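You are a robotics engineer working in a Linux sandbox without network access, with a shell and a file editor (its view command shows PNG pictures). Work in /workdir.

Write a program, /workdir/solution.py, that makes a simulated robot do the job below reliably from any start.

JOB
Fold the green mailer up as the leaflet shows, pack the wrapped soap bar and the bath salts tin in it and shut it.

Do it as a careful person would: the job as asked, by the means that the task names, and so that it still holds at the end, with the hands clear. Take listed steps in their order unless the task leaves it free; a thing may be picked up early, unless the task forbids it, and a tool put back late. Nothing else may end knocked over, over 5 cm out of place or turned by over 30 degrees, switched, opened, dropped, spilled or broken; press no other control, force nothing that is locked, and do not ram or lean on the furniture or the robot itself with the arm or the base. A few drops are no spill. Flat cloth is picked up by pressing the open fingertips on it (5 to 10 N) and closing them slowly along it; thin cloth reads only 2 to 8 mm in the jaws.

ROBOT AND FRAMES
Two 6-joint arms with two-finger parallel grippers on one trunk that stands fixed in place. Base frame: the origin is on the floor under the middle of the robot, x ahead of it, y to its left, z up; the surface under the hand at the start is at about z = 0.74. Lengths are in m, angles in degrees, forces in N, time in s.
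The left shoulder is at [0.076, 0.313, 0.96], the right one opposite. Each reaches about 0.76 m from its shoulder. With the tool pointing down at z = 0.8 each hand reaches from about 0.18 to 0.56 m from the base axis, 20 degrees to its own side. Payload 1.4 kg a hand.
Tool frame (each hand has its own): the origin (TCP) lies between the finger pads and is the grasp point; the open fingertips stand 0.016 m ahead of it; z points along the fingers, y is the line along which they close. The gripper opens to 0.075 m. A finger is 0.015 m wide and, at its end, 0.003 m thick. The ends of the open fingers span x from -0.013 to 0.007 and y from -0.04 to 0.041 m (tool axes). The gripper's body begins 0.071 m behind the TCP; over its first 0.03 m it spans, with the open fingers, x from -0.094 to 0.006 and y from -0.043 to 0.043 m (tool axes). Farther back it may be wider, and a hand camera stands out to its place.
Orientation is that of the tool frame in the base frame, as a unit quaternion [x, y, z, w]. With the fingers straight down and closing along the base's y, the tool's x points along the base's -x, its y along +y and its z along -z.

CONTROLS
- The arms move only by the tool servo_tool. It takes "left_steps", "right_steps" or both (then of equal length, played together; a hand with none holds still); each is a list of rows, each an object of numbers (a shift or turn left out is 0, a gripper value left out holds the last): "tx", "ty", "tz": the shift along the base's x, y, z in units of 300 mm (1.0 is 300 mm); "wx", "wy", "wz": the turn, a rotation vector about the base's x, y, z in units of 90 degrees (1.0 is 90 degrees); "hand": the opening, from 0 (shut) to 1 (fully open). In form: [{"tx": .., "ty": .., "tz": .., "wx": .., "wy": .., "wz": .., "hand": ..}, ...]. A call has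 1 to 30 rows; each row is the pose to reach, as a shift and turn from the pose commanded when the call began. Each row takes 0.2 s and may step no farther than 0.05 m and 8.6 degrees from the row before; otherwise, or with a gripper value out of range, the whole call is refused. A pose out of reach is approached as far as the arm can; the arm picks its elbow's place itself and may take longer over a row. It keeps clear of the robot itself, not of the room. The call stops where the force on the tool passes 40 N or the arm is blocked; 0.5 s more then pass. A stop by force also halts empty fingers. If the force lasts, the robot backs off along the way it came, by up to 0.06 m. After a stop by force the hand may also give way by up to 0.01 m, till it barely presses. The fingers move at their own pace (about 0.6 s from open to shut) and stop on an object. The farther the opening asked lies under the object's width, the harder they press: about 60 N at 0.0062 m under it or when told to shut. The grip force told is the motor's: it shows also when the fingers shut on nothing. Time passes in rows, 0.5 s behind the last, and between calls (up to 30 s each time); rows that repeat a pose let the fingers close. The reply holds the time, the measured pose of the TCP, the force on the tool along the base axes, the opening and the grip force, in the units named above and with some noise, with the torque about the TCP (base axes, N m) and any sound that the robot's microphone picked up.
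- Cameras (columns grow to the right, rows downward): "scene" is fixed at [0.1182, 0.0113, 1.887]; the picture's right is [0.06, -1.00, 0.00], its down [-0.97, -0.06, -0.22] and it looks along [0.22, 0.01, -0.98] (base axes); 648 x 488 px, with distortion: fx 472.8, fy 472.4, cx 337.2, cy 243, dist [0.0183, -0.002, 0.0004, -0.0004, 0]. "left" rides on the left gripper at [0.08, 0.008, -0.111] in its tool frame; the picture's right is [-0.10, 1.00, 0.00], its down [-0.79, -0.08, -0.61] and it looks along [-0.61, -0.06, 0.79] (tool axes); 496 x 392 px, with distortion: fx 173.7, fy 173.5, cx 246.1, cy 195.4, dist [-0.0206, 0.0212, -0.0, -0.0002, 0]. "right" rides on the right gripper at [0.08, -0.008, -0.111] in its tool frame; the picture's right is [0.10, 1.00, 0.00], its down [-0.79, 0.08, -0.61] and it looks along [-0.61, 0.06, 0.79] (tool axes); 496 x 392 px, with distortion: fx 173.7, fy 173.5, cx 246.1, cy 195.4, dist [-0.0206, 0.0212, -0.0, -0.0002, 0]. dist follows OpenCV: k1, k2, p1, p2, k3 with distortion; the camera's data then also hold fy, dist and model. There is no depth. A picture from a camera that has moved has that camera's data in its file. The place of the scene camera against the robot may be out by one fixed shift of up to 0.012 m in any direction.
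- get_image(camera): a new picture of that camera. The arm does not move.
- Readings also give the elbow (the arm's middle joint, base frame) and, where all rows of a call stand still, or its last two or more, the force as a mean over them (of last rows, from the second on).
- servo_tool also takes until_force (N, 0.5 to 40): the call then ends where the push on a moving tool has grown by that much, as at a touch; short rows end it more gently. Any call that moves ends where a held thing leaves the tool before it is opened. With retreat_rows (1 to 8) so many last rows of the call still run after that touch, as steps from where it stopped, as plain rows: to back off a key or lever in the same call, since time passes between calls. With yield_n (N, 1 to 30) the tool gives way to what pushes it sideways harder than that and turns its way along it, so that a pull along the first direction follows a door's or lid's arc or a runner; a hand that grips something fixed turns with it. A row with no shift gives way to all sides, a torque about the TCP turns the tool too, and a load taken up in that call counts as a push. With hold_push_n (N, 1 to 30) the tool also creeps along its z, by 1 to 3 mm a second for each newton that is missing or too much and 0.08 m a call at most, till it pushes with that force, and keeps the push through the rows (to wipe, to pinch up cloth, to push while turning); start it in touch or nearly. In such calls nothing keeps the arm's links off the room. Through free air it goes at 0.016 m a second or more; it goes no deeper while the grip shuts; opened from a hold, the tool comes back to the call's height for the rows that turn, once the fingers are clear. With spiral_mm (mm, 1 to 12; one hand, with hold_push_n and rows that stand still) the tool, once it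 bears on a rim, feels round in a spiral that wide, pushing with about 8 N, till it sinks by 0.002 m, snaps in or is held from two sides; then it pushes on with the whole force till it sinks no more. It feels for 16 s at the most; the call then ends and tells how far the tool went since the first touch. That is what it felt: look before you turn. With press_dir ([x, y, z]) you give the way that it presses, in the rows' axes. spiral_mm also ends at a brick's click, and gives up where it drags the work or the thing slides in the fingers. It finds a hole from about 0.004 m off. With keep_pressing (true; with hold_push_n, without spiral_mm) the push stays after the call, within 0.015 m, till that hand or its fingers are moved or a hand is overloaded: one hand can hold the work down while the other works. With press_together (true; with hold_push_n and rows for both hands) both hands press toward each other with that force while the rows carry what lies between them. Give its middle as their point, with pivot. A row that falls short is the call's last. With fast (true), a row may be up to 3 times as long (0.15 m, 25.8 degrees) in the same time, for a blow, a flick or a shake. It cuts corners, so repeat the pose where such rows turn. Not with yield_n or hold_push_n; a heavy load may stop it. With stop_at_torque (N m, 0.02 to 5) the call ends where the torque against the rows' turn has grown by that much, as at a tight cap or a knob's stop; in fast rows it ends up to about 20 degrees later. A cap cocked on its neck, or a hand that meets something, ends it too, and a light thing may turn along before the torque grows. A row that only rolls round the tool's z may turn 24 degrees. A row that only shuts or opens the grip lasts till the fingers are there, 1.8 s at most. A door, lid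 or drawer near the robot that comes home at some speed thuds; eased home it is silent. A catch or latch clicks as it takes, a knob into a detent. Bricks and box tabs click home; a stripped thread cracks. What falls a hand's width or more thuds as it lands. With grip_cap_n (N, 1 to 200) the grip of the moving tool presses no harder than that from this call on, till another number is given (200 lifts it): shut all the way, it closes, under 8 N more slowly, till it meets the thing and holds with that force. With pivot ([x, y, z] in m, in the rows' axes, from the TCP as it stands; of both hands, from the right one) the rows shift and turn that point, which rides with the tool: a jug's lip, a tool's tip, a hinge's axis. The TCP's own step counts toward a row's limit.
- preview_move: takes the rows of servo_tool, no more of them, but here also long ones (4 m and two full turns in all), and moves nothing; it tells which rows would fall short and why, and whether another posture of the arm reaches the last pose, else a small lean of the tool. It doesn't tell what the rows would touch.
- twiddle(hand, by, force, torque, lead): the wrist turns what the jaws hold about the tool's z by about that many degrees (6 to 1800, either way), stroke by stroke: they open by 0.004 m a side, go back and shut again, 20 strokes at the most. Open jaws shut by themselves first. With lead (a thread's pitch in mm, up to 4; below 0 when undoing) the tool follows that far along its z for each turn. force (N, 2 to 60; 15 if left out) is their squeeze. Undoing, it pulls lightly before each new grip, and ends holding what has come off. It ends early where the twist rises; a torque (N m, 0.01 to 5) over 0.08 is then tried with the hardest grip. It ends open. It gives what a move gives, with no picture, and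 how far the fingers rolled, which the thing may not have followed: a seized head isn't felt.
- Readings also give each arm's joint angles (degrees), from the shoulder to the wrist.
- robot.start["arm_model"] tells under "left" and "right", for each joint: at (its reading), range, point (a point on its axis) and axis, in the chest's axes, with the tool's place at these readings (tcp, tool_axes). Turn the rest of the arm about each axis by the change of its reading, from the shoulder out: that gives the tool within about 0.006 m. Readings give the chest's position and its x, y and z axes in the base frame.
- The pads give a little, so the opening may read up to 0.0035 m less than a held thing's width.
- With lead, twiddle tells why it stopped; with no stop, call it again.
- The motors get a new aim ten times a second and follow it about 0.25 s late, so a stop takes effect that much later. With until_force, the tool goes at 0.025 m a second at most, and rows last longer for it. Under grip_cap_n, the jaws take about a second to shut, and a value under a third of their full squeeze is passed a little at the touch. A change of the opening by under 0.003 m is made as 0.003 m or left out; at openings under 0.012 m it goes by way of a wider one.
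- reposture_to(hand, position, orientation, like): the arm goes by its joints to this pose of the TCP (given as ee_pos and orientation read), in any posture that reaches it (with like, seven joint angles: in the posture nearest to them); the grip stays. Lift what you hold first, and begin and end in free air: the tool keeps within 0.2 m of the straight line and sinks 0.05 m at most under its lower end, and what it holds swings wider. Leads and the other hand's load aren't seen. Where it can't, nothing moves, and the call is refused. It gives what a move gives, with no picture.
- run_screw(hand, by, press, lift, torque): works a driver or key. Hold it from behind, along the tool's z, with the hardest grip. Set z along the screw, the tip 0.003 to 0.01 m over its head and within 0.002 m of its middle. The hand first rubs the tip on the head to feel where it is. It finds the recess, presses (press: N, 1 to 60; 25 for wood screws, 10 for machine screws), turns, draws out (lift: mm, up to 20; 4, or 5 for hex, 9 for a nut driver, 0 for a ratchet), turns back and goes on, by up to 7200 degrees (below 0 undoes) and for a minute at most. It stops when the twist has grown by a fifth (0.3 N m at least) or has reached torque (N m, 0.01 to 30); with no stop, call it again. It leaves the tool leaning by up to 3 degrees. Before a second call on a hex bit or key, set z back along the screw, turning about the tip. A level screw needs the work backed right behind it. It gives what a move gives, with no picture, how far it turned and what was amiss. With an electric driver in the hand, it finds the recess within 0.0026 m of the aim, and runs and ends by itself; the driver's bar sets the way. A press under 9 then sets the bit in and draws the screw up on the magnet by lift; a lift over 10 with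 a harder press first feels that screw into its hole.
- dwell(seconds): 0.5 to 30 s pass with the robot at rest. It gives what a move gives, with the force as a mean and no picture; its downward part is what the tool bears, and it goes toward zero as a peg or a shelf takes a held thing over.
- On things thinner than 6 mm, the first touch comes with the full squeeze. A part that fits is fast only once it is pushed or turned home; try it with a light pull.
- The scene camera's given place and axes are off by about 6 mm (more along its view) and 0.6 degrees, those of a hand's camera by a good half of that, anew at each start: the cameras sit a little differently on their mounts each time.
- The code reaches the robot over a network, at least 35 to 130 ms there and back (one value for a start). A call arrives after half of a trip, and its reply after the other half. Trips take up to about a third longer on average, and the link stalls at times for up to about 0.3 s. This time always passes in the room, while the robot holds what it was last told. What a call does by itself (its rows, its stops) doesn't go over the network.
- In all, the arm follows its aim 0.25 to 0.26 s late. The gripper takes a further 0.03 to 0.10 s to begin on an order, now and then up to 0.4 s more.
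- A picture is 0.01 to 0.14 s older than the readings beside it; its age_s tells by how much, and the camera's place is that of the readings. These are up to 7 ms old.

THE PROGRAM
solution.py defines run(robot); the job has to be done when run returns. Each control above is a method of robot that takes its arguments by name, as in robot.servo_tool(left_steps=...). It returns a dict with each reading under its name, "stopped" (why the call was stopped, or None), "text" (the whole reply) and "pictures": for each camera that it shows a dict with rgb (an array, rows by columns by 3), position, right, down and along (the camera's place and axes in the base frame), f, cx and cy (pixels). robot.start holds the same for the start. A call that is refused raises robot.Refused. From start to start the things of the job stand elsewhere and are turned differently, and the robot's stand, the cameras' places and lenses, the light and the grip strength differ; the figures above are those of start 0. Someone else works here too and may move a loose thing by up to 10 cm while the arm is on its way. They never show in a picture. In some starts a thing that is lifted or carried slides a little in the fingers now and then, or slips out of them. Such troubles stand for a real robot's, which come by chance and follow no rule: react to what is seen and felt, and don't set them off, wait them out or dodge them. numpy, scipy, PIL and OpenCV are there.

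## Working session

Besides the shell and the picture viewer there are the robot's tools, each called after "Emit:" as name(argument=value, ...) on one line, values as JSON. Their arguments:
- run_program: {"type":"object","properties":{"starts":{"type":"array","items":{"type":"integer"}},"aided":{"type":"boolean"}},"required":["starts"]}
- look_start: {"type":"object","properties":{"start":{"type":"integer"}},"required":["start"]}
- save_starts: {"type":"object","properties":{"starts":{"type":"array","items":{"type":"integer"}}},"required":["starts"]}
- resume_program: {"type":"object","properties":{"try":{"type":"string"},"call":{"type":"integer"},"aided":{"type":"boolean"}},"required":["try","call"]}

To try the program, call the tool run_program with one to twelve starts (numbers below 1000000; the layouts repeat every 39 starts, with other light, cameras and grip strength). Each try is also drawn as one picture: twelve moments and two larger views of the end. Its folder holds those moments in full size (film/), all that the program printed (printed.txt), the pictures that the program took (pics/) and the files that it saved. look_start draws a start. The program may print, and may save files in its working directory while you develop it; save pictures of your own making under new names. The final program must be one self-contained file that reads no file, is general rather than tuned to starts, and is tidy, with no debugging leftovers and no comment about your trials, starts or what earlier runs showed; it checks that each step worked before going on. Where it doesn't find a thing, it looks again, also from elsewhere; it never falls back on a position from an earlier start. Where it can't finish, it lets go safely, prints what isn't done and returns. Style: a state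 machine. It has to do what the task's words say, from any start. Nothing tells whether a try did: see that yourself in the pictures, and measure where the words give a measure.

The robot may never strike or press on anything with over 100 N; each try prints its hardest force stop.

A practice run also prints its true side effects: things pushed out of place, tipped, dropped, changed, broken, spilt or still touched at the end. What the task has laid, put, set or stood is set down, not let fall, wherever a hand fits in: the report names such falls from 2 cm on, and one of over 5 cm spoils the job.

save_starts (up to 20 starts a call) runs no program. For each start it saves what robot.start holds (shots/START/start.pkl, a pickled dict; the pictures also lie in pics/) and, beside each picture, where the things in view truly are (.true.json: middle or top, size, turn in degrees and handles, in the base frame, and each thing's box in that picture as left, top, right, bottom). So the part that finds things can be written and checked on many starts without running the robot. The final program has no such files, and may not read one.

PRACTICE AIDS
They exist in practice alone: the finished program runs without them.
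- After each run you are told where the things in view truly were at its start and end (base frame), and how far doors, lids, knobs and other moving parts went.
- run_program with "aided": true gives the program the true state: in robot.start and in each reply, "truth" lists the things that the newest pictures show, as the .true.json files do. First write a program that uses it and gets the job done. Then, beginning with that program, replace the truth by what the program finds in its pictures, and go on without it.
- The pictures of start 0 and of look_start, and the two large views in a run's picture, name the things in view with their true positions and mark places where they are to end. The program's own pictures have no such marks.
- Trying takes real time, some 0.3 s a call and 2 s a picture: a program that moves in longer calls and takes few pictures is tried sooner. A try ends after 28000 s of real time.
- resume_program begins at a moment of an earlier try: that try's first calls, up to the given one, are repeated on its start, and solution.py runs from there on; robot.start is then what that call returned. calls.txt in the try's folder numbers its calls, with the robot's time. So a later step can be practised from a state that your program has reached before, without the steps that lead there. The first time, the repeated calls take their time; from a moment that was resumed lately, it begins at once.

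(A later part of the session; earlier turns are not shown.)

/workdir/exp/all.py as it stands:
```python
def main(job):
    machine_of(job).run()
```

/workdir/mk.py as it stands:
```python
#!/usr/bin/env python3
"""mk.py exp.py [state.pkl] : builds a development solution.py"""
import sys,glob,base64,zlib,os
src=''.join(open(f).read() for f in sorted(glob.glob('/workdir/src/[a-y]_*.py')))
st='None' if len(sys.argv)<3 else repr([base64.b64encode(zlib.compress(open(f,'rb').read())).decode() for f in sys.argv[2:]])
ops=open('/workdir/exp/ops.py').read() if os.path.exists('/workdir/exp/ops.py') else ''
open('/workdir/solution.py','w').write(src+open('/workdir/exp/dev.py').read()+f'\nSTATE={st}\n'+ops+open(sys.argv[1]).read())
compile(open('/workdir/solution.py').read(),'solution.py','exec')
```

```bash
cd /workdir && tail -8 runs/149_start70/log.txt | cut -c1-220; tail -3 runs/148_start70/calls.txt | cut -c1-200; ./mk.py exp/all.py runs/148_start70/state_540.pkl
```

```text
SAVED call 520 t=1119.2 
   [523] at tuck right tip [0.3556 0.0165 0.9012] box [  1.6 -33.9 160.2] err [ 0.1 -1.6 -2.7] [-0.3  0.3  0.3] F [-2.6, -3.4, 0.5] w 0.0462
   [524] bent right tip [0.3721 0.0184 0.8523] box [  1.5 -17.3 111.3] err [-1.2 -1.6 -0.9] [-0.4  0.6 -0.4] F [-1.2, 1.1, 3.3] w 0.0465
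   [525] entered right tip [0.3738 0.019  0.8237] box [  1.  -15.5  82.7] err [10.2  0.1  2.6] [-0.  -2.4 -0.6] F [-5.5, -3.1, 2.4] w 0.0459
   [527] opened right tip [0.3432 0.0089 0.8042] box [  7.8 -47.1  63.2] err [-2.9 -8.2 -7. ] [-1.8  0.9 -0.4] F [3.8, 1.3, 0.4] w 0.0723
   [528] down right tip [0.3443 0.0098 0.7968] box [  7.  -45.8  55.8] err [ 0.2 -7.   0.5] [-1.   0.  -0.5] F [-1.0, -2.6, 11.6] w 0.0719
[539] SEE 0.93 9.8s at [0.377 0.017] -88.1 off [-12.4  -5.2  -4.4] err [0.6 1.3 0.1] tilt 0 lid*=89(-3) tuck*=88(+0) wingR=102(+8) wingL=104(+9)
SAVED call 540 t=1179.2 end
538 1169.6 s get_image
539 1172.6 s servo_tool
540 1182.3 s servo_tool
```

Emit:
resume_program(try="148_start70", call=540, aided=true)

```text
start 70: the program ran to its end; ended at 1229 s after 16 calls; force stops 0; side effects: none; picture: runs/150_start70/film.png
truly, at the start (base frame, m): green mailer middle [0.464, 0.068, 0.741], turned -102.0 degrees; wrapped soap bar middle [0.444, 0.356, 0.749], turned -81.0 degrees; green mailer inside top [0.468, 0.067, 0.742], turned -102.0 degrees; bath salts tin middle [0.59, -0.28, 0.749], turned 82.0 degrees; green mailer right front ear middle [0.357, -0.025, 0.741], turned to -0.0 degrees (shut 90.0, open 0.0); green mailer right inner wall middle [0.425, -0.116, 0.741], turned to 0.0 degrees (shut 90.0, open 0.0); green mailer right wall top middle [0.432, -0.084, 0.741], turned to 0.0 degrees (shut 90.0, open 0.0); green mailer right outer wall middle [0.439, -0.051, 0.741], turned to -0.0 degrees (shut 90.0, open 0.0); green mailer front wall middle [0.379, 0.086, 0.741], turned to 0.0 degrees (shut 90.0, open 0.0); green mailer right back ear middle [0.524, -0.06, 0.741], turned to 0.0 degrees (shut 90.0, open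 0.0); green mailer back wall middle [0.549, 0.05, 0.741], turned to -0.0 degrees (shut 90.0, open 0.0); green mailer right lid wing middle [0.613, -0.072, 0.741], turned to 0.0 degrees (shut 90.0, open 0.0); green mailer left front ear middle [0.404, 0.196, 0.741], turned to -0.0 degrees (shut 90.0, open 0.0); green mailer left outer wall middle [0.489, 0.187, 0.741], turned to -0.0 degrees (shut 90.0, open 0.0); green mailer lid middle [0.633, 0.032, 0.741], turned to -0.0 degrees (shut 90.0, open 0.0); green mailer left inner wall middle [0.503, 0.252, 0.741], turned to 0.0 degrees (shut 90.0, open 0.0)
truly, at the end (base frame, m): green mailer left wall top middle [0.36, 0.117, 0.803], turned to 89.9 degrees (shut 90.0, open 0.0); green mailer left outer wall middle [0.36, 0.119, 0.772], turned to 89.6 degrees (shut 90.0, open 0.0); green mailer left inner wall middle [0.36, 0.114, 0.773], turned to 89.8 degrees (shut 90.0, open 0.0); green mailer right wall top middle [0.381, -0.059, 0.803], turned to 88.3 degrees (shut 90.0, open 0.0); green mailer right outer wall middle [0.381, -0.062, 0.772], turned to 89.6 degrees (shut 90.0, open 0.0); green mailer right inner wall middle [0.381, -0.057, 0.773], turned to 91.0 degrees (shut 90.0, open 0.0); green mailer lid middle [0.371, 0.029, 0.801], turned to 91.5 degrees (shut 90.0, open 0.0); green mailer front wall middle [0.315, 0.022, 0.772], turned to 89.4 degrees (shut 90.0, open 0.0); green mailer tuck flap middle [0.317, 0.022, 0.771], turned to 88.1 degrees (shut 90.0, open 0.0); green mailer back wall middle [0.426, 0.035, 0.772], turned to 90.7 degrees (shut 90.0, open 0.0)
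truly, parts that move: green mailer right front ear turns from 90 (shut) to 0 (open) degrees: -0 at the start, -0 to -0 on the way, -0 at the end; green mailer right inner wall turns from 90 (shut) to 0 (open) degrees: 0 at the start, 0 to 91 on the way, 91 at the end; green mailer right wall top turns from 90 (shut) to 0 (open) degrees: 0 at the start, 0 to 88.3 on the way, 88.3 at the end; green mailer right outer wall turns from 90 (shut) to 0 (open) degrees: -0 at the start, -0 to 89.6 on the way, 89.6 at the end; green mailer front wall turns from 90 (shut) to 0 (open) degrees: 0 at the start, 0 to 90.4 on the way, 89.4 at the end; green mailer right back ear turns from 90 (shut) to 0 (open) degrees: 0 at the start, 0 to 0 on the way, 0 at the end; green mailer back wall turns from 90 (shut) to 0 (open) degrees: -0 at the start, -0 to 90.7 on the way, 90.7 at the end; green mailer right lid wing turns from 90 (shut) to 0 (open) degrees: 0 at the start, 0 to 93.4 on the way, 93.4 at the end
Done: the mailer is folded, packed and shut.
```

```bash
cd /workdir && rm -rf old/src_151 && cp -r src old/src_151 && ./final.py && cp solution.py old/final_151.py && python3 -c "import ast;ast.parse(open('solution.py').read())" && wc -l solution.py && grep -nE "open\(|pickle|truth|note\(|peek|save\(|surveyed" solution.py; diff old/final_139.py solution.py
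```

```text
unused global _
unused arg move speed
unused arg move settle
unused arg move squeeze
undefined set()
2233 lines; longest 135
2232 solution.py
303a304,308
>     def wrist_ball(self, q):
>         """The middle and radius of a ball about the motor that stands out from the wrist."""
>         _, points, axes = self.chain(q)
>         return points[4:5] - 0.045 * axes[4], 0.03
> 
1029c1034,1037
<         return max((mailer.folded(**{name: trial}) for trial in (mailer.angles[name], *trials)), key=score)
---
>         changes = [{name: trial} for trial in (mailer.angles[name], *trials)]
>         if name == 'lid' and 'tuck' in angles:              # behind the front wall, the tuck flap keeps its direction
>             changes += [{'lid': trial, 'tuck': mailer.angles['lid'] + mailer.angles['tuck'] - trial} for trial in trials]
>         return max((mailer.folded(**change) for change in changes), key=score)
1066c1074
< BACK_EAR_PLAN = {0: (60, 10, 0, 128, 90), 80: (45, 30, 0, 128, 99), 150: (25, 53, 0, 128, 79)}
---
> BACK_EAR_PLAN = {-40: (60, 10, 0, 136, 79), 0: (60, 10, 0, 128, 90), 80: (45, 30, 0, 128, 99), 150: (25, 53, 0, 128, 79)}
1074c1082
< BACK_PLAN = {0: (74, 3, 0, 78, 86)}
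---
> BACK_PLAN = {0: (61, 40, -44, 78, 86)}
1121a1130
>         self.pressed_home = False                 # whether the finger that pressed the lid got all the way down
1221a1231,1234
>     def height(self, s):
>         """How high the fingertips are over the mailer's base."""
>         return self.rig.tip(HAND[s]).t[2] - self.box.pose.t[2]
> 
1367,1368c1380,1381
<     def fold(self, s, panel, plan, end, hold):
<         """Reaches behind a panel that stands off the table and folds it to this angle."""
---
>     def fold(self, s, panel, plan, gap, end, hold):
>         """Reaches gap mm behind a panel that stands off the table and folds it to this angle."""
1370,1371c1383,1384
<         behind = self.on_face(s, panel, plan, rest - 6, rest, gap=8)
<         start = self.raised(behind, 0.07) if behind.pose.R[2, 2] < -0.7 else self.backed(behind, 0.045)
---
>         behind = self.on_face(s, panel, plan, rest - 6, rest, gap)
>         start = self.raised(behind, 0.07) if behind.pose.R[2, 2] < -0.7 else self.backed(behind, 0.06)
1395c1408
<         start = self.on_wing(LEFT, back, steep, wing, 0.032, 75)
---
>         start = self.on_wing(LEFT, back, steep, wing, 0.032, 75).carried(Pose(self.box.way(0, -0.016)))
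1466c1479,1480
<         self.fold(s, ear_name(s, wall), FRONT_EAR_PLAN if wall == 'front' else BACK_EAR_PLAN, 156, 5)
---
>         plan, gap = (FRONT_EAR_PLAN, 8) if wall == 'front' else (BACK_EAR_PLAN, 18)
>         self.fold(s, ear_name(s, wall), plan, gap, 156, 5)
1500c1514
<         clicked = astride and self.seat_tabs(s)
---
>         clicked = astride and self.missed(s) < 0.012 and self.seat_tabs(s)
1515c1529
<             behind = self.on_flap(s, rest - 8, 0, 0, 5, 54, 0, off=6)
---
>             behind = self.on_flap(s, rest - 8, 0, 0, 5, 54, 0, off=6, speed=0.05)
1523,1524c1537,1538
<             if self.rig.tip(HAND[s]).t[2] > self.rig.keys[HAND[s]].pose.t[2] - 0.005:
<                 self.go(s, self.on_flap(s, 90, 100, 45, 6, 14, force, 28, 0.6, wait=2), speed=0.04)
---
>             if self.height(s) > 0.049:
>                 self.go(s, self.on_flap(s, 90, 90, 30, 7, 14, force, 28, 0.6, wait=2), speed=0.04)
1526a1541,1543
>         if self.height(s) > 0.049:                # the finger rests on the wall's top: ease off and slide it inward
>             self.go(s, [self.on_flap(s, 90, 95, 5, 3, 14, 2, 28, 0.6),
>                         self.on_flap(s, 90, 95, 12, 18, 10, 2, 28, 0.6, wait=1)], speed=0.04)
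1532,1533c1549,1550
<         def key(angle, force, reach=-19, lean=32, off=1):
<             return self.on_flap(s, angle, 0, 0, reach, min(70, 90 - angle + lean), force, -36, off)
---
>         def key(angle, force, reach=-19, lean=32, off=1, **more):
>             return self.on_flap(s, angle, 0, 0, reach, min(66, 90 - angle + lean), force, -36, off, **more)
1535,1537c1552,1555
<         behind = key(rest - 6, 0, off=5)
<         self.go(s, [self.backed(behind, 0.06), behind])
<         self.go(s, [key(a, 1.5) for a in steps(rest, 91, 10)], speed=0.06)
---
>         behind = key(max(rest - 10, 8), 0, off=5, speed=0.04)
>         beside = behind.carried(Pose(self.box.way(s * 0.03, 0)))
>         self.go(s, [self.backed(beside, 0.04), beside, behind])
>         self.go(s, [key(a, 1.5) for a in steps(max(rest, 10), 91, 10)], speed=0.06)
1709a1728
>         self.pressed_home = self.height(RIGHT) < 0.0595
1715c1734,1735
<         return self.box.angles['lid'] >= 87 and min(self.box.angles[flap] for flap in ('tuck', 'wingL', 'wingR')) > 70
---
>         angles = self.box.angles
>         return self.pressed_home and angles['lid'] >= 87 and min(angles[flap] for flap in ('tuck', 'wingL', 'wingR')) > 70
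1949c1969
<         at the back.
---
>         at the back.  The wrist, which mostly passes over what stands there, counts for less.
1954,1955c1974,1977
<             rooms += [min(self.table.clearance(*hand_balls(key.pose, key.grip)), edge) / 0.003,
<                       arm.room(arm.angles_for(key.pose, arm.rest), key.grip, key.load)]
---
>             q = arm.angles_for(key.pose, arm.rest)
>             rooms += [min(self.table.clearance(*hand_balls(key.pose, key.grip)), edge) / 0.003, arm.room(q, key.grip, key.load)]
>             if q is not None:
>                 rooms.append(8.5 + self.table.clearance(*arm.wrist_ball(q)) / 0.005)
2062c2084
<     return Step(f'fold the {HAND[s]} ears in', lambda job: job.fold_ear(s, wall), bent(68, ear), **{ear: (88, 30)})
---
>     return Step(f'fold the {HAND[s]} ears in', lambda job: job.fold_ear(s, wall), bent(68, ear), 6, **{ear: (88, 30)})
```

Emit:
run_program(starts=[78,79,81,82,84,86,87,88,91,92], aided=false)

```text
start 78: the program ran to its end; ended at 1312 s after 594 calls; force stops 2, the hardest at 40 N; side effects: none; picture: runs/151_start78/film.png
truly, at the start (base frame, m): green mailer middle [0.327, 0.065, 0.741], turned -111.0 degrees; wrapped soap bar middle [0.525, 0.264, 0.749], turned 61.0 degrees; green mailer inside top [0.33, 0.063, 0.742], turned -111.0 degrees; bath salts tin middle [0.477, -0.225, 0.749], turned -148.0 degrees; leaflet middle [0.686, -0.371, 0.873], turned -95.0 degrees; green mailer left inner wall middle [0.393, 0.241, 0.741], turned to 0.0 degrees (shut 90.0, open 0.0); green mailer left front ear middle [0.287, 0.201, 0.741], turned to -0.0 degrees (shut 90.0, open 0.0); green mailer left wall top middle [0.381, 0.21, 0.741], turned to 0.0 degrees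 (shut 90.0, open 0.0); green mailer left outer wall middle [0.37, 0.179, 0.741], turned to -0.0 degrees (shut 90.0, open 0.0); green mailer right inner wall middle [0.26, -0.111, 0.741], turned to 0.0 degrees (shut 90.0, open 0.0)
truly, at the end (base frame, m): green mailer left wall top middle [0.358, 0.107, 0.803], turned to 88.3 degrees (shut 90.0, open 0.0); green mailer left outer wall middle [0.358, 0.109, 0.772], turned to 89.6 degrees (shut 90.0, open 0.0); green mailer left inner wall middle [0.359, 0.104, 0.773], turned to 91.0 degrees (shut 90.0, open 0.0); green mailer right wall top middle [0.38, -0.069, 0.803], turned to 90.4 degrees (shut 90.0, open 0.0); green mailer right outer wall middle [0.38, -0.072, 0.772], turned to 89.6 degrees (shut 90.0, open 0.0); green mailer right inner wall middle [0.379, -0.067, 0.773], turned to 89.0 degrees (shut 90.0, open 0.0); green mailer lid middle [0.369, 0.019, 0.801], turned to 91.5 degrees (shut 90.0, open 0.0); green mailer front wall middle [0.313, 0.012, 0.772], turned to 89.3 degrees (shut 90.0, open 0.0); green mailer back wall middle [0.424, 0.025, 0.772], turned to 90.7 degrees (shut 90.0, open 0.0); leaflet middle [0.686, -0.371, 0.873], turned -95.0 degrees
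truly, parts that move: green mailer left inner wall turns from 90 (shut) to 0 (open) degrees: 0 at the start, 0 to 106.7 on the way, 91 at the end; green mailer left front ear turns from 90 (shut) to 0 (open) degrees: -0 at the start, -26.6 to 158.9 on the way, 89.5 at the end; green mailer left wall top turns from 90 (shut) to 0 (open) degrees: 0 at the start, -0.8 to 101.5 on the way, 88.3 at the end; green mailer left outer wall turns from 90 (shut) to 0 (open) degrees: -0 at the start, -0.2 to 90.4 on the way, 89.6 at the end; green mailer right inner wall turns from 90 (shut) to 0 (open) degrees: 0 at the start, 0 to 102.1 on the way, 89 at the end; green mailer front wall turns from 90 (shut) to 0 (open) degrees: 0 at the start, 0 to 148.7 on the way, 89.3 at the end; green mailer left back ear turns from 90 (shut) to 0 (open) degrees: 0 at the start, -80.4 to 155.6 on the way, 89.5 at the end; green mailer right wall top turns from 90 (shut) to 0 (open) degrees: 0 at the start, -0.6 to 101.7 on the way, 90.4 at the end
Done: the mailer is folded, packed and shut.

start 79: the program ran to its end; ended at 1094 s after 487 calls; force stops 0; side effects: none; picture: runs/151_start79/film.png
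truly, at the start (base frame, m): green mailer middle [0.448, -0.08, 0.741], turned -72.0 degrees; wrapped soap bar middle [0.537, 0.22, 0.749], turned 6.0 degrees; green mailer inside top [0.452, -0.079, 0.742], turned -72.0 degrees; bath salts tin middle [0.666, -0.229, 0.749], turned 61.0 degrees; green mailer right front ear middle [0.401, -0.214, 0.741], turned to -0.0 degrees (shut 90.0, open 0.0); green mailer front wall middle [0.366, -0.106, 0.741], turned to 0.0 degrees (shut 90.0, open 0.0); green mailer right outer wall middle [0.485, -0.196, 0.741], turned to -0.0 degrees (shut 90.0, open 0.0); green mailer right wall top middle [0.495, -0.228, 0.741], turned to 0.0 degrees (shut 90.0, open 0.0); green mailer right inner wall middle [0.505, -0.259, 0.741], turned to 0.0 degrees (shut 90.0, open 0.0); green mailer left front ear middle [0.333, 0.002, 0.741], turned to -0.0 degrees (shut 90.0, open 0.0); green mailer right back ear middle [0.564, -0.162, 0.741], turned to 0.0 degrees (shut 90.0, open 0.0); green mailer back wall middle [0.531, -0.053, 0.741], turned to -0.0 degrees (shut 90.0, open 0.0); green mailer left outer wall middle [0.411, 0.036, 0.741], turned to -0.0 degrees (shut 90.0, open 0.0); green mailer left wall top middle [0.401, 0.068, 0.741], turned to 0.0 degrees (shut 90.0, open 0.0); green mailer left back ear middle [0.495, 0.054, 0.741], turned to 0.0 degrees (shut 90.0, open 0.0); green mailer left inner wall middle [0.391, 0.099, 0.741], turned to 0.0 degrees (shut 90.0, open 0.0)
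truly, at the end (base frame, m): green mailer middle [0.38, 0.006, 0.741], turned -89.0 degrees; green mailer left wall top middle [0.378, 0.095, 0.803], turned to 89.0 degrees (shut 90.0, open 0.0); green mailer left outer wall middle [0.378, 0.097, 0.772], turned to 89.6 degrees (shut 90.0, open 0.0); green mailer left inner wall middle [0.378, 0.092, 0.773], turned to 90.8 degrees (shut 90.0, open 0.0); green mailer right wall top middle [0.383, -0.083, 0.803], turned to 87.9 degrees (shut 90.0, open 0.0); green mailer right outer wall middle [0.383, -0.085, 0.772], turned to 89.6 degrees (shut 90.0, open 0.0); green mailer right inner wall middle [0.382, -0.08, 0.773], turned to 91.7 degrees (shut 90.0, open 0.0); green mailer right lid wing middle [0.382, -0.075, 0.778], turned to 94.5 degrees (shut 90.0, open 0.0); green mailer lid middle [0.381, 0.006, 0.801], turned to 91.5 degrees (shut 90.0, open 0.0); green mailer front wall middle [0.324, 0.005, 0.772], turned to 89.4 degrees (shut 90.0, open 0.0); green mailer tuck flap middle [0.326, 0.005, 0.771], turned to 88.1 degrees (shut 90.0, open 0.0); green mailer back wall middle [0.436, 0.007, 0.772], turned to 90.7 degrees (shut 90.0, open 0.0)
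truly, parts that move: green mailer right front ear turns from 90 (shut) to 0 (open) degrees: -0 at the start, -29.5 to 164.7 on the way, 89.5 at the end; green mailer front wall turns from 90 (shut) to 0 (open) degrees: 0 at the start, 0 to 150.7 on the way, 89.4 at the end; green mailer right outer wall turns from 90 (shut) to 0 (open) degrees: -0 at the start, -0.1 to 90.4 on the way, 89.6 at the end; green mailer right wall top turns from 90 (shut) to 0 (open) degrees: 0 at the start, -1.2 to 101.7 on the way, 87.9 at the end; green mailer right inner wall turns from 90 (shut) to 0 (open) degrees: 0 at the start, 0 to 107.8 on the way, 91.7 at the end; green mailer left front ear turns from 90 (shut) to 0 (open) degrees: -0 at the start, -29.5 to 162.7 on the way, 89.5 at the end; green mailer right back ear turns from 90 (shut) to 0 (open) degrees: 0 at the start, -78.5 to 148.9 on the way, 89.5 at the end; green mailer back wall turns from 90 (shut) to 0 (open) degrees: -0 at the start, -0.1 to 163.6 on the way, 90.7 at the end
Done: the mailer is folded, packed and shut.

start 81: the program ran to its end; ended at 1283 s after 596 calls; force stops 0; side effects: none; picture: runs/151_start81/film.png
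truly, at the start (base frame, m): green mailer middle [0.494, 0.036, 0.741], turned -128.0 degrees; wrapped soap bar middle [0.726, 0.067, 0.749], turned 136.0 degrees; green mailer inside top [0.497, 0.033, 0.742], turned -128.0 degrees; bath salts tin middle [0.502, -0.336, 0.749], turned 101.0 degrees; green mailer front wall middle [0.425, 0.089, 0.741], turned to 0.0 degrees (shut 90.0, open 0.0); green mailer right front ear middle [0.357, -0.002, 0.741], turned to -0.0 degrees (shut 90.0, open 0.0); green mailer left front ear middle [0.495, 0.178, 0.741], turned to -0.0 degrees (shut 90.0, open 0.0); green mailer right outer wall middle [0.419, -0.061, 0.741], turned to -0.0 degrees (shut 90.0, open 0.0); green mailer right wall top middle [0.399, -0.087, 0.741], turned to 0.0 degrees (shut 90.0, open 0.0); green mailer right inner wall middle [0.379, -0.113, 0.741], turned to 0.0 degrees (shut 90.0, open 0.0); green mailer left outer wall middle [0.568, 0.133, 0.741], turned to -0.0 degrees (shut 90.0, open 0.0); green mailer left wall top middle [0.588, 0.159, 0.741], turned to 0.0 degrees (shut 90.0, open 0.0); green mailer back wall middle [0.563, -0.017, 0.741], turned to -0.0 degrees (shut 90.0, open 0.0); green mailer right back ear middle [0.492, -0.106, 0.741], turned to 0.0 degrees (shut 90.0, open 0.0); green mailer left inner wall middle [0.608, 0.185, 0.741], turned to 0.0 degrees (shut 90.0, open 0.0); green mailer left back ear middle [0.63, 0.074, 0.741], turned to 0.0 degrees (shut 90.0, open 0.0)
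truly, at the end (base frame, m): green mailer left wall top middle [0.393, 0.105, 0.803], turned to 87.9 degrees (shut 90.0, open 0.0); green mailer left outer wall middle [0.393, 0.108, 0.772], turned to 89.6 degrees (shut 90.0, open 0.0); green mailer left inner wall middle [0.393, 0.103, 0.773], turned to 91.9 degrees (shut 90.0, open 0.0); green mailer right wall top middle [0.4, -0.072, 0.803], turned to 89.5 degrees (shut 90.0, open 0.0); green mailer right outer wall middle [0.4, -0.074, 0.772], turned to 89.6 degrees (shut 90.0, open 0.0); green mailer right inner wall middle [0.4, -0.069, 0.773], turned to 90.1 degrees (shut 90.0, open 0.0); green mailer lid middle [0.397, 0.017, 0.801], turned to 91.5 degrees (shut 90.0, open 0.0); green mailer front wall middle [0.34, 0.014, 0.772], turned to 89.4 degrees (shut 90.0, open 0.0)
truly, parts that move: green mailer front wall turns from 90 (shut) to 0 (open) degrees: 0 at the start, 0 to 153.3 on the way, 89.4 at the end; green mailer right front ear turns from 90 (shut) to 0 (open) degrees: -0 at the start, -41.6 to 164.1 on the way, 89.5 at the end; green mailer left front ear turns from 90 (shut) to 0 (open) degrees: -0 at the start, -41.6 to 162 on the way, 89.5 at the end; green mailer right outer wall turns from 90 (shut) to 0 (open) degrees: -0 at the start, -0.1 to 90.4 on the way, 89.6 at the end; green mailer right wall top turns from 90 (shut) to 0 (open) degrees: 0 at the start, -0.7 to 101.3 on the way, 89.5 at the end; green mailer right inner wall turns from 90 (shut) to 0 (open) degrees: 0 at the start, 0 to 108.1 on the way, 90.1 at the end; green mailer left outer wall turns from 90 (shut) to 0 (open) degrees: -0 at the start, -0.1 to 90.4 on the way, 89.6 at the end; green mailer left wall top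 turns from 90 (shut) to 0 (open) degrees: 0 at the start, -0.6 to 101.4 on the way, 87.9 at the end
Done: the mailer is folded, packed and shut.

start 82: the program ran to its end; ended at 1181 s after 558 calls; force stops 4, the hardest at 40 N; side effects: none; picture: runs/151_start82/film.png
truly, at the start (base frame, m): green mailer middle [0.322, -0.005, 0.741], turned -114.0 degrees; wrapped soap bar middle [0.584, 0.132, 0.749], turned 160.0 degrees; green mailer inside top [0.326, -0.006, 0.742], turned -114.0 degrees; bath salts tin middle [0.369, -0.355, 0.749], turned 149.0 degrees; green mailer right inner wall middle [0.245, -0.176, 0.741], turned to 0.0 degrees (shut 90.0, open 0.0); green mailer right wall top middle [0.259, -0.146, 0.741], turned to 0.0 degrees (shut 90.0, open 0.0); green mailer right outer wall middle [0.272, -0.116, 0.741], turned to -0.0 degrees (shut 90.0, open 0.0); green mailer right back ear middle [0.354, -0.143, 0.741], turned to 0.0 degrees (shut 90.0, open 0.0); green mailer right front ear middle [0.198, -0.073, 0.741], turned to -0.0 degrees (shut 90.0, open 0.0); green mailer right lid wing middle [0.438, -0.173, 0.741], turned to 0.0 degrees (shut 90.0, open 0.0); green mailer back wall middle [0.402, -0.041, 0.741], turned to -0.0 degrees (shut 90.0, open 0.0); green mailer front wall middle [0.244, 0.031, 0.741], turned to 0.0 degrees (shut 90.0, open 0.0); green mailer lid middle [0.48, -0.076, 0.741], turned to -0.0 degrees (shut 90.0, open 0.0); green mailer tuck flap middle [0.555, -0.11, 0.741], turned to -0.0 degrees (shut 90.0, open 0.0); green mailer left inner wall middle [0.4, 0.167, 0.741], turned to 0.0 degrees (shut 90.0, open 0.0); green mailer left back ear middle [0.447, 0.063, 0.741],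 turned to 0.0 degrees (shut 90.0, open 0.0)
truly, at the end (base frame, m): green mailer left wall top middle [0.379, 0.105, 0.803], turned to 88.8 degrees (shut 90.0, open 0.0); green mailer left outer wall middle [0.379, 0.107, 0.772], turned to 89.6 degrees (shut 90.0, open 0.0); green mailer left inner wall middle [0.38, 0.102, 0.773], turned to 91.0 degrees (shut 90.0, open 0.0); green mailer right wall top middle [0.401, -0.071, 0.803], turned to 88.4 degrees (shut 90.0, open 0.0); green mailer right outer wall middle [0.401, -0.073, 0.772], turned to 89.6 degrees (shut 90.0, open 0.0); green mailer right inner wall middle [0.401, -0.068, 0.773], turned to 90.9 degrees (shut 90.0, open 0.0); green mailer lid middle [0.391, 0.017, 0.801], turned to 91.5 degrees (shut 90.0, open 0.0); green mailer front wall middle [0.334, 0.01, 0.772], turned to 89.3 degrees (shut 90.0, open 0.0); leaflet middle [0.679, -0.397, 0.873], turned -81.0 degrees; green mailer back wall middle [0.446, 0.024, 0.772], turned to 90.7 degrees (shut 90.0, open 0.0)
truly, parts that move: green mailer right inner wall turns from 90 (shut) to 0 (open) degrees: 0 at the start, 0 to 107.2 on the way, 90.9 at the end; green mailer right wall top turns from 90 (shut) to 0 (open) degrees: 0 at the start, -0.6 to 100.4 on the way, 88.4 at the end; green mailer right outer wall turns from 90 (shut) to 0 (open) degrees: -0 at the start, -0.1 to 90.4 on the way, 89.6 at the end; green mailer right back ear turns from 90 (shut) to 0 (open) degrees: 0 at the start, -73.6 to 149.8 on the way, 89.5 at the end; green mailer right front ear turns from 90 (shut) to 0 (open) degrees: -0 at the start, -37 to 161.3 on the way, 89.5 at the end; green mailer right lid wing turns from 90 (shut) to 0 (open) degrees: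 0 at the start, 0 to 161.1 on the way, 94.8 at the end; green mailer back wall turns from 90 (shut) to 0 (open) degrees: -0 at the start, -0 to 161.9 on the way, 90.7 at the end; green mailer front wall turns from 90 (shut) to 0 (open) degrees: 0 at the start, 0 to 152.2 on the way, 89.3 at the end
Done: the mailer is folded, packed and shut.

start 84: the program ran to its end; ended at 1207 s after 582 calls; force stops 1, the hardest at 40 N; side effects: none; picture: runs/151_start84/film.png
truly, at the start (base frame, m): green mailer middle [0.448, -0.031, 0.741], turned -109.0 degrees; wrapped soap bar middle [0.534, 0.195, 0.75], turned -87.0 degrees; green mailer inside top [0.452, -0.032, 0.742], turned -109.0 degrees; bath salts tin middle [0.418, -0.371, 0.749], turned 61.0 degrees; green mailer right front ear middle [0.331, -0.111, 0.741], turned to -0.0 degrees (shut 90.0, open 0.0); green mailer right inner wall middle [0.388, -0.209, 0.741], turned to 0.0 degrees (shut 90.0, open 0.0); green mailer right wall top middle [0.399, -0.178, 0.741], turned to 0.0 degrees (shut 90.0, open 0.0); green mailer right outer wall middle [0.409, -0.146, 0.741], turned to -0.0 degrees (shut 90.0, open 0.0); green mailer front wall middle [0.366, -0.003, 0.741], turned to 0.0 degrees (shut 90.0, open 0.0); green mailer right back ear middle [0.493, -0.165, 0.741], turned to 0.0 degrees (shut 90.0, open 0.0); green mailer back wall middle [0.531, -0.059, 0.741], turned to -0.0 degrees (shut 90.0, open 0.0); green mailer right lid wing middle [0.579, -0.187, 0.741], turned to 0.0 degrees (shut 90.0, open 0.0); green mailer left front ear middle [0.404, 0.104, 0.741], turned to -0.0 degrees (shut 90.0, open 0.0); green mailer left outer wall middle [0.488, 0.085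, 0.741], turned to -0.0 degrees (shut 90.0, open 0.0); green mailer lid middle [0.612, -0.086, 0.741], turned to -0.0 degrees (shut 90.0, open 0.0); green mailer left back ear middle [0.566, 0.049, 0.741], turned to 0.0 degrees (shut 90.0, open 0.0)
truly, at the end (base frame, m): green mailer left wall top middle [0.414, 0.104, 0.803], turned to 88.7 degrees (shut 90.0, open 0.0); green mailer left outer wall middle [0.414, 0.106, 0.772], turned to 89.6 degrees (shut 90.0, open 0.0); green mailer left inner wall middle [0.414, 0.101, 0.773], turned to 91.0 degrees (shut 90.0, open 0.0); green mailer right wall top middle [0.415, -0.074, 0.803], turned to 95.1 degrees (shut 90.0, open 0.0); green mailer right outer wall middle [0.415, -0.076, 0.772], turned to 89.6 degrees (shut 90.0, open 0.0); green mailer right inner wall middle [0.415, -0.071, 0.772], turned to 84.2 degrees (shut 90.0, open 0.0); green mailer front wall middle [0.358, 0.015, 0.772], turned to 89.4 degrees (shut 90.0, open 0.0); green mailer lid middle [0.415, 0.015, 0.801], turned to 91.5 degrees (shut 90.0, open 0.0); leaflet middle [0.673, -0.48, 0.873], turned -88.0 degrees
truly, parts that move: green mailer right front ear turns from 90 (shut) to 0 (open) degrees: -0 at the start, -39.9 to 166 on the way, 89.5 at the end; green mailer right inner wall turns from 90 (shut) to 0 (open) degrees: 0 at the start, -0.2 to 108.4 on the way, 84.2 at the end; green mailer right wall top turns from 90 (shut) to 0 (open) degrees: 0 at the start, -0.7 to 100.9 on the way, 95.1 at the end; green mailer right outer wall turns from 90 (shut) to 0 (open) degrees: -0 at the start, -0.1 to 90.4 on the way, 89.6 at the end; green mailer front wall turns from 90 (shut) to 0 (open) degrees: 0 at the start, 0 to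 152.9 on the way, 89.4 at the end; green mailer right back ear turns from 90 (shut) to 0 (open) degrees: 0 at the start, -78.1 to 148.5 on the way, 89.5 at the end; green mailer back wall turns from 90 (shut) to 0 (open) degrees: -0 at the start, -0.1 to 163.4 on the way, 91.2 at the end; green mailer right lid wing turns from 90 (shut) to 0 (open) degrees: 0 at the start, 0 to 162.2 on the way, 95.6 at the end
Done: the mailer is folded, packed and shut.

start 86: the program ran to its end; ended at 1109 s after 523 calls; force stops 0; side effects: none; picture: runs/151_start86/film.png
truly, at the start (base frame, m): green mailer middle [0.437, -0.01, 0.741], turned -93.0 degrees; wrapped soap bar middle [0.572, 0.149, 0.749], turned -123.0 degrees; green mailer inside top [0.441, -0.011, 0.742], turned -93.0 degrees; bath salts tin middle [0.582, -0.338, 0.749], turned 94.0 degrees; green mailer left inner wall middle [0.447, 0.178, 0.741], turned to 0.0 degrees (shut 90.0, open 0.0); green mailer left wall top middle [0.445, 0.145, 0.741], turned to 0.0 degrees (shut 90.0, open 0.0); green mailer right inner wall middle [0.428, -0.198, 0.741], turned to 0.0 degrees (shut 90.0, open 0.0); green mailer left front ear middle [0.358, 0.107, 0.741], turned to -0.0 degrees (shut 90.0, open 0.0); green mailer left outer wall middle [0.443, 0.111, 0.741], turned to -0.0 degrees (shut 90.0, open 0.0); green mailer right wall top middle [0.43, -0.165, 0.741], turned to 0.0 degrees (shut 90.0, open 0.0)
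truly, at the end (base frame, m): green mailer middle [0.383, 0.02, 0.741], turned -80.0 degrees; green mailer left wall top middle [0.368, 0.108, 0.803], turned to 89.8 degrees (shut 90.0, open 0.0); green mailer left outer wall middle [0.367, 0.11, 0.772], turned to 89.6 degrees (shut 90.0, open 0.0); green mailer left inner wall middle [0.368, 0.105, 0.773], turned to 89.9 degrees (shut 90.0, open 0.0); green mailer right wall top middle [0.399, -0.067, 0.803], turned to 88.7 degrees (shut 90.0, open 0.0); green mailer right outer wall middle [0.4, -0.069, 0.772], turned to 89.6 degrees (shut 90.0, open 0.0); green mailer right inner wall middle [0.399, -0.064, 0.773], turned to 90.8 degrees (shut 90.0, open 0.0); green mailer lid middle [0.384, 0.02, 0.801], turned to 91.5 degrees (shut 90.0, open 0.0); green mailer front wall middle [0.328, 0.01, 0.772], turned to 89.4 degrees (shut 90.0, open 0.0); green mailer back wall middle [0.438, 0.03, 0.772], turned to 90.7 degrees (shut 90.0, open 0.0)
truly, parts that move: green mailer left inner wall turns from 90 (shut) to 0 (open) degrees: 0 at the start, 0 to 108.4 on the way, 89.9 at the end; green mailer left wall top turns from 90 (shut) to 0 (open) degrees: 0 at the start, -0.6 to 101.3 on the way, 89.8 at the end; green mailer right inner wall turns from 90 (shut) to 0 (open) degrees: 0 at the start, 0 to 103.1 on the way, 90.8 at the end; green mailer left front ear turns from 90 (shut) to 0 (open) degrees: -0 at the start, -27.7 to 162.9 on the way, 89.5 at the end; green mailer left outer wall turns from 90 (shut) to 0 (open) degrees: -0 at the start, -0.1 to 90.4 on the way, 89.6 at the end; green mailer right wall top turns from 90 (shut) to 0 (open) degrees: 0 at the start, -0.6 to 101.4 on the way, 88.7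 at the end; green mailer right front ear turns from 90 (shut) to 0 (open) degrees: -0 at the start, -27.7 to 162.2 on the way, 89.5 at the end; green mailer right outer wall turns from 90 (shut) to 0 (open) degrees: -0 at the start, -0.1 to 90.4 on the way, 89.6 at the end
Done: the mailer is folded, packed and shut.

start 87: the program ran to its end; ended at 1324 s after 599 calls; force stops 1, the hardest at 40 N; side effects: none; picture: runs/151_start87/film.png
truly, at the start (base frame, m): green mailer middle [0.339, -0.139, 0.741], turned -60.0 degrees; wrapped soap bar middle [0.299, 0.179, 0.749], turned 10.0 degrees; green mailer inside top [0.343, -0.137, 0.742], turned -60.0 degrees; bath salts tin middle [0.466, -0.346, 0.749], turned 1.0 degrees; green mailer left wall top middle [0.261, -0.004, 0.741], turned to 0.0 degrees (shut 90.0, open 0.0); green mailer left inner wall middle [0.245, 0.024, 0.741], turned to 0.0 degrees (shut 90.0, open 0.0); green mailer left outer wall middle [0.278, -0.033, 0.741], turned to -0.0 degrees (shut 90.0, open 0.0); green mailer left back ear middle [0.356, 0.002, 0.741], turned to 0.0 degrees (shut 90.0, open 0.0); green mailer left front ear middle [0.209, -0.084, 0.741], turned to -0.0 degrees (shut 90.0, open 0.0); green mailer left lid wing middle [0.437, 0.04, 0.741], turned to 0.0 degrees (shut 90.0, open 0.0); green mailer back wall middle [0.415, -0.095, 0.741], turned to -0.0 degrees (shut 90.0, open 0.0); green mailer front wall middle [0.264, -0.182, 0.741], turned to 0.0 degrees (shut 90.0, open 0.0); green mailer lid middle [0.489, -0.052, 0.741], turned to -0.0 degrees (shut 90.0, open 0.0); green mailer tuck flap middle [0.56, -0.01, 0.741], turned to -0.0 degrees (shut 90.0, open 0.0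); green mailer right back ear middle [0.47, -0.194, 0.741], turned to 0.0 degrees (shut 90.0, open 0.0); green mailer right outer wall middle [0.401, -0.244, 0.741], turned to -0.0 degrees (shut 90.0, open 0.0)
truly, at the end (base frame, m): green mailer left wall top middle [0.405, 0.108, 0.803], turned to 87.8 degrees (shut 90.0, open 0.0); green mailer left outer wall middle [0.404, 0.11, 0.772], turned to 89.6 degrees (shut 90.0, open 0.0); green mailer left inner wall middle [0.405, 0.105, 0.773], turned to 91.9 degrees (shut 90.0, open 0.0); green mailer right wall top middle [0.424, -0.068, 0.803], turned to 87.9 degrees (shut 90.0, open 0.0); green mailer right outer wall middle [0.424, -0.071, 0.772], turned to 89.6 degrees (shut 90.0, open 0.0); green mailer right inner wall middle [0.424, -0.066, 0.773], turned to 91.6 degrees (shut 90.0, open 0.0); green mailer right lid wing middle [0.423, -0.06, 0.778], turned to 94.4 degrees (shut 90.0, open 0.0); green mailer lid middle [0.415, 0.02, 0.801], turned to 91.5 degrees (shut 90.0, open 0.0); green mailer front wall middle [0.358, 0.014, 0.772], turned to 89.4 degrees (shut 90.0, open 0.0)
truly, parts that move: green mailer left wall top turns from 90 (shut) to 0 (open) degrees: 0 at the start, -0.9 to 101.6 on the way, 87.8 at the end; green mailer left inner wall turns from 90 (shut) to 0 (open) degrees: 0 at the start, -0.3 to 108 on the way, 91.9 at the end; green mailer left outer wall turns from 90 (shut) to 0 (open) degrees: -0 at the start, -0.1 to 90.4 on the way, 89.6 at the end; green mailer left back ear turns from 90 (shut) to 0 (open) degrees: 0 at the start, -79.5 to 149.1 on the way, 89.5 at the end; green mailer left front ear turns from 90 (shut) to 0 (open) degrees: -0 at the start, -24.6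 to 160.6 on the way, 89.5 at the end; green mailer left lid wing turns from 90 (shut) to 0 (open) degrees: 0 at the start, 0 to 159.5 on the way, 94 at the end; green mailer back wall turns from 90 (shut) to 0 (open) degrees: -0 at the start, -0.1 to 163.9 on the way, 91.2 at the end; green mailer front wall turns from 90 (shut) to 0 (open) degrees: 0 at the start, 0 to 148 on the way, 89.4 at the end
Not done: shut the lid (it did not work in several tries).

start 88: the program ran to its end; ended at 1150 s after 534 calls; force stops 1, the hardest at 40 N; side effects: none; picture: runs/151_start88/film.png
truly, at the start (base frame, m): green mailer middle [0.469, 0.094, 0.741], turned -110.0 degrees; wrapped soap bar middle [0.628, 0.383, 0.749], turned 66.0 degrees; green mailer inside top [0.472, 0.093, 0.742], turned -110.0 degrees; bath salts tin middle [0.666, -0.1, 0.749], turned 155.0 degrees; green mailer left front ear middle [0.426, 0.23, 0.741], turned to -0.0 degrees (shut 90.0, open 0.0); green mailer right inner wall middle [0.405, -0.083, 0.741], turned to 0.0 degrees (shut 90.0, open 0.0)
truly, at the end (base frame, m): green mailer left wall top middle [0.377, 0.103, 0.803], turned to 88.7 degrees (shut 90.0, open 0.0); green mailer left outer wall middle [0.377, 0.105, 0.772], turned to 89.6 degrees (shut 90.0, open 0.0); green mailer left inner wall middle [0.378, 0.1, 0.773], turned to 91.1 degrees (shut 90.0, open 0.0); green mailer right wall top middle [0.407, -0.072, 0.803], turned to 88.6 degrees (shut 90.0, open 0.0); green mailer right outer wall middle [0.408, -0.075, 0.772], turned to 89.6 degrees (shut 90.0, open 0.0); green mailer right lid wing middle [0.406, -0.064, 0.778], turned to 94.8 degrees (shut 90.0, open 0.0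); green mailer lid middle [0.393, 0.015, 0.801], turned to 91.5 degrees (shut 90.0, open 0.0); green mailer front wall middle [0.337, 0.006, 0.772], turned to 89.4 degrees (shut 90.0, open 0.0)
truly, parts that move: green mailer left front ear turns from 90 (shut) to 0 (open) degrees: -0 at the start, -54.6 to 161.3 on the way, 89.5 at the end; green mailer right inner wall turns from 90 (shut) to 0 (open) degrees: 0 at the start, 0 to 107.9 on the way, 90.8 at the end; green mailer front wall turns from 90 (shut) to 0 (open) degrees: 0 at the start, 0 to 156.5 on the way, 89.4 at the end; green mailer left inner wall turns from 90 (shut) to 0 (open) degrees: 0 at the start, 0 to 108.2 on the way, 91.1 at the end; green mailer left wall top turns from 90 (shut) to 0 (open) degrees: 0 at the start, -0.4 to 101.3 on the way, 88.7 at the end; green mailer left outer wall turns from 90 (shut) to 0 (open) degrees: -0 at the start, -0 to 90.4 on the way, 89.6 at the end; green mailer right wall top turns from 90 (shut) to 0 (open) degrees: 0 at the start, -0.7 to 91.4 on the way, 88.6 at the end; green mailer right front ear turns from 90 (shut) to 0 (open) degrees: -0 at the start, -54.9 to 165.6 on the way, 89.5 at the end
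Done: the mailer is folded, packed and shut.

start 91: the program ran to its end; ended at 1174 s after 537 calls; force stops 0; side effects: none; picture: runs/151_start91/film.png
truly, at the start (base frame, m): green mailer middle [0.477, -0.067, 0.741], turned -56.0 degrees; wrapped soap bar middle [0.738, 0.087, 0.75], turned -159.0 degrees; green mailer inside top [0.481, -0.065, 0.742], turned -56.0 degrees; bath salts tin middle [0.581, -0.357, 0.749], turned 149.0 degrees; green mailer left inner wall middle [0.372, 0.089, 0.741], turned to -0.0 degrees (shut 90.0, open 0.0); green mailer right front ear middle [0.47, -0.209, 0.741], turned to -0.0 degrees (shut 90.0, open 0.0); green mailer left wall top middle [0.39, 0.061, 0.741], turned to -0.0 degrees (shut 90.0, open 0.0)
truly, at the end (base frame, m): green mailer left wall top middle [0.388, 0.114, 0.803], turned to 89.8 degrees (shut 90.0, open 0.0); green mailer left outer wall middle [0.388, 0.116, 0.772], turned to 89.6 degrees (shut 90.0, open 0.0); green mailer left inner wall middle [0.388, 0.111, 0.773], turned to 90.0 degrees (shut 90.0, open 0.0); green mailer right wall top middle [0.402, -0.063, 0.803], turned to 88.8 degrees (shut 90.0, open 0.0); green mailer right outer wall middle [0.402, -0.066, 0.772], turned to 89.6 degrees (shut 90.0, open 0.0); green mailer right inner wall middle [0.402, -0.06, 0.773], turned to 90.5 degrees (shut 90.0, open 0.0); green mailer lid middle [0.395, 0.025, 0.801], turned to 91.5 degrees (shut 90.0, open 0.0); green mailer front wall middle [0.339, 0.021, 0.772], turned to 89.4 degrees (shut 90.0, open 0.0)
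truly, parts that move: green mailer left inner wall turns from 90 (shut) to 0 (open) degrees: -0 at the start, -0 to 108.2 on the way, 90 at the end; green mailer right front ear turns from 90 (shut) to 0 (open) degrees: -0 at the start, -23.5 to 158.7 on the way, 89.5 at the end; green mailer left wall top turns from 90 (shut) to 0 (open) degrees: -0 at the start, -0.2 to 101.2 on the way, 89.8 at the end; green mailer front wall turns from 90 (shut) to 0 (open) degrees: 0 at the start, 0 to 147.6 on the way, 89.4 at the end; green mailer right outer wall turns from 90 (shut) to 0 (open) degrees: 0 at the start, -0.1 to 90.4 on the way, 89.6 at the end; green mailer right wall top turns from 90 (shut) to 0 (open) degrees: 0 at the start, -0.6 to 100.9 on the way, 88.8 at the end; green mailer right inner wall turns from 90 (shut) to 0 (open) degrees: 0 at the start, 0 to 103.5 on the way, 90.5 at the end; green mailer left front ear turns from 90 (shut) to 0 (open) degrees: -0 at the start, -23.5 to 166.9 on the way, 89.5 at the end
Done: the mailer is folded, packed and shut.

start 92: the program ran to its end; ended at 1225 s after 562 calls; force stops 1, the hardest at 40 N; side effects: none; picture: runs/151_start92/film.png
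truly, at the start (base frame, m): green mailer middle [0.315, 0.108, 0.741], turned -91.0 degrees; wrapped soap bar middle [0.588, 0.313, 0.749], turned 159.0 degrees; green mailer inside top [0.319, 0.108, 0.742], turned -91.0 degrees; bath salts tin middle [0.5, -0.159, 0.749], turned 137.0 degrees; green mailer left inner wall middle [0.318, 0.297, 0.741], turned to 0.0 degrees (shut 90.0, open 0.0); green mailer left wall top middle [0.318, 0.264, 0.741], turned to 0.0 degrees (shut 90.0, open 0.0); green mailer left front ear middle [0.232, 0.223, 0.741], turned to -0.0 degrees (shut 90.0, open 0.0); green mailer left outer wall middle [0.317, 0.23, 0.741], turned to -0.0 degrees (shut 90.0, open 0.0); green mailer left back ear middle [0.402, 0.22, 0.741], turned to 0.0 degrees (shut 90.0, open 0.0); leaflet middle [0.68, -0.176, 0.873], turned -97.0 degrees; green mailer right inner wall middle [0.311, -0.08, 0.741], turned to 0.0 degrees (shut 90.0, open 0.0)
truly, at the end (base frame, m): green mailer left wall top middle [0.392, 0.103, 0.803], turned to 88.1 degrees (shut 90.0, open 0.0); green mailer left outer wall middle [0.392, 0.106, 0.772], turned to 89.6 degrees (shut 90.0, open 0.0); green mailer left inner wall middle [0.392, 0.101, 0.773], turned to 91.6 degrees (shut 90.0, open 0.0); green mailer right wall top middle [0.41, -0.073, 0.803], turned to 87.7 degrees (shut 90.0, open 0.0); green mailer right outer wall middle [0.41, -0.076, 0.772], turned to 89.6 degrees (shut 90.0, open 0.0); green mailer right inner wall middle [0.409, -0.07, 0.773], turned to 91.6 degrees (shut 90.0, open 0.0); green mailer lid middle [0.401, 0.015, 0.801], turned to 91.5 degrees (shut 90.0, open 0.0); green mailer front wall middle [0.345, 0.009, 0.772], turned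 to 89.4 degrees (shut 90.0, open 0.0); green mailer tuck flap middle [0.347, 0.01, 0.771], turned to 88.1 degrees (shut 90.0, open 0.0); green mailer back wall middle [0.456, 0.021, 0.772], turned to 90.7 degrees (shut 90.0, open 0.0)
truly, parts that move: green mailer left inner wall turns from 90 (shut) to 0 (open) degrees: 0 at the start, 0 to 107.6 on the way, 91.6 at the end; green mailer left wall top turns from 90 (shut) to 0 (open) degrees: 0 at the start, -0.8 to 101.3 on the way, 88.1 at the end; green mailer left front ear turns from 90 (shut) to 0 (open) degrees: -0 at the start, -45.3 to 160.1 on the way, 89.5 at the end; green mailer left outer wall turns from 90 (shut) to 0 (open) degrees: -0 at the start, -0.1 to 90.5 on the way, 89.6 at the end; green mailer left back ear turns from 90 (shut) to 0 (open) degrees: 0 at the start, -78.3 to 154.9 on the way, 89.5 at the end; green mailer right inner wall turns from 90 (shut) to 0 (open) degrees: 0 at the start, 0 to 103.5 on the way, 91.6 at the end; green mailer front wall turns from 90 (shut) to 0 (open) degrees: 0 at the start, 0 to 154.1 on the way, 89.4 at the end; green mailer left lid wing turns from 90 (shut) to 0 (open) degrees: 0 at the start, 0 to 160.8 on the way, 94.8 at the end
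Done: the mailer is folded, packed and shut.
```

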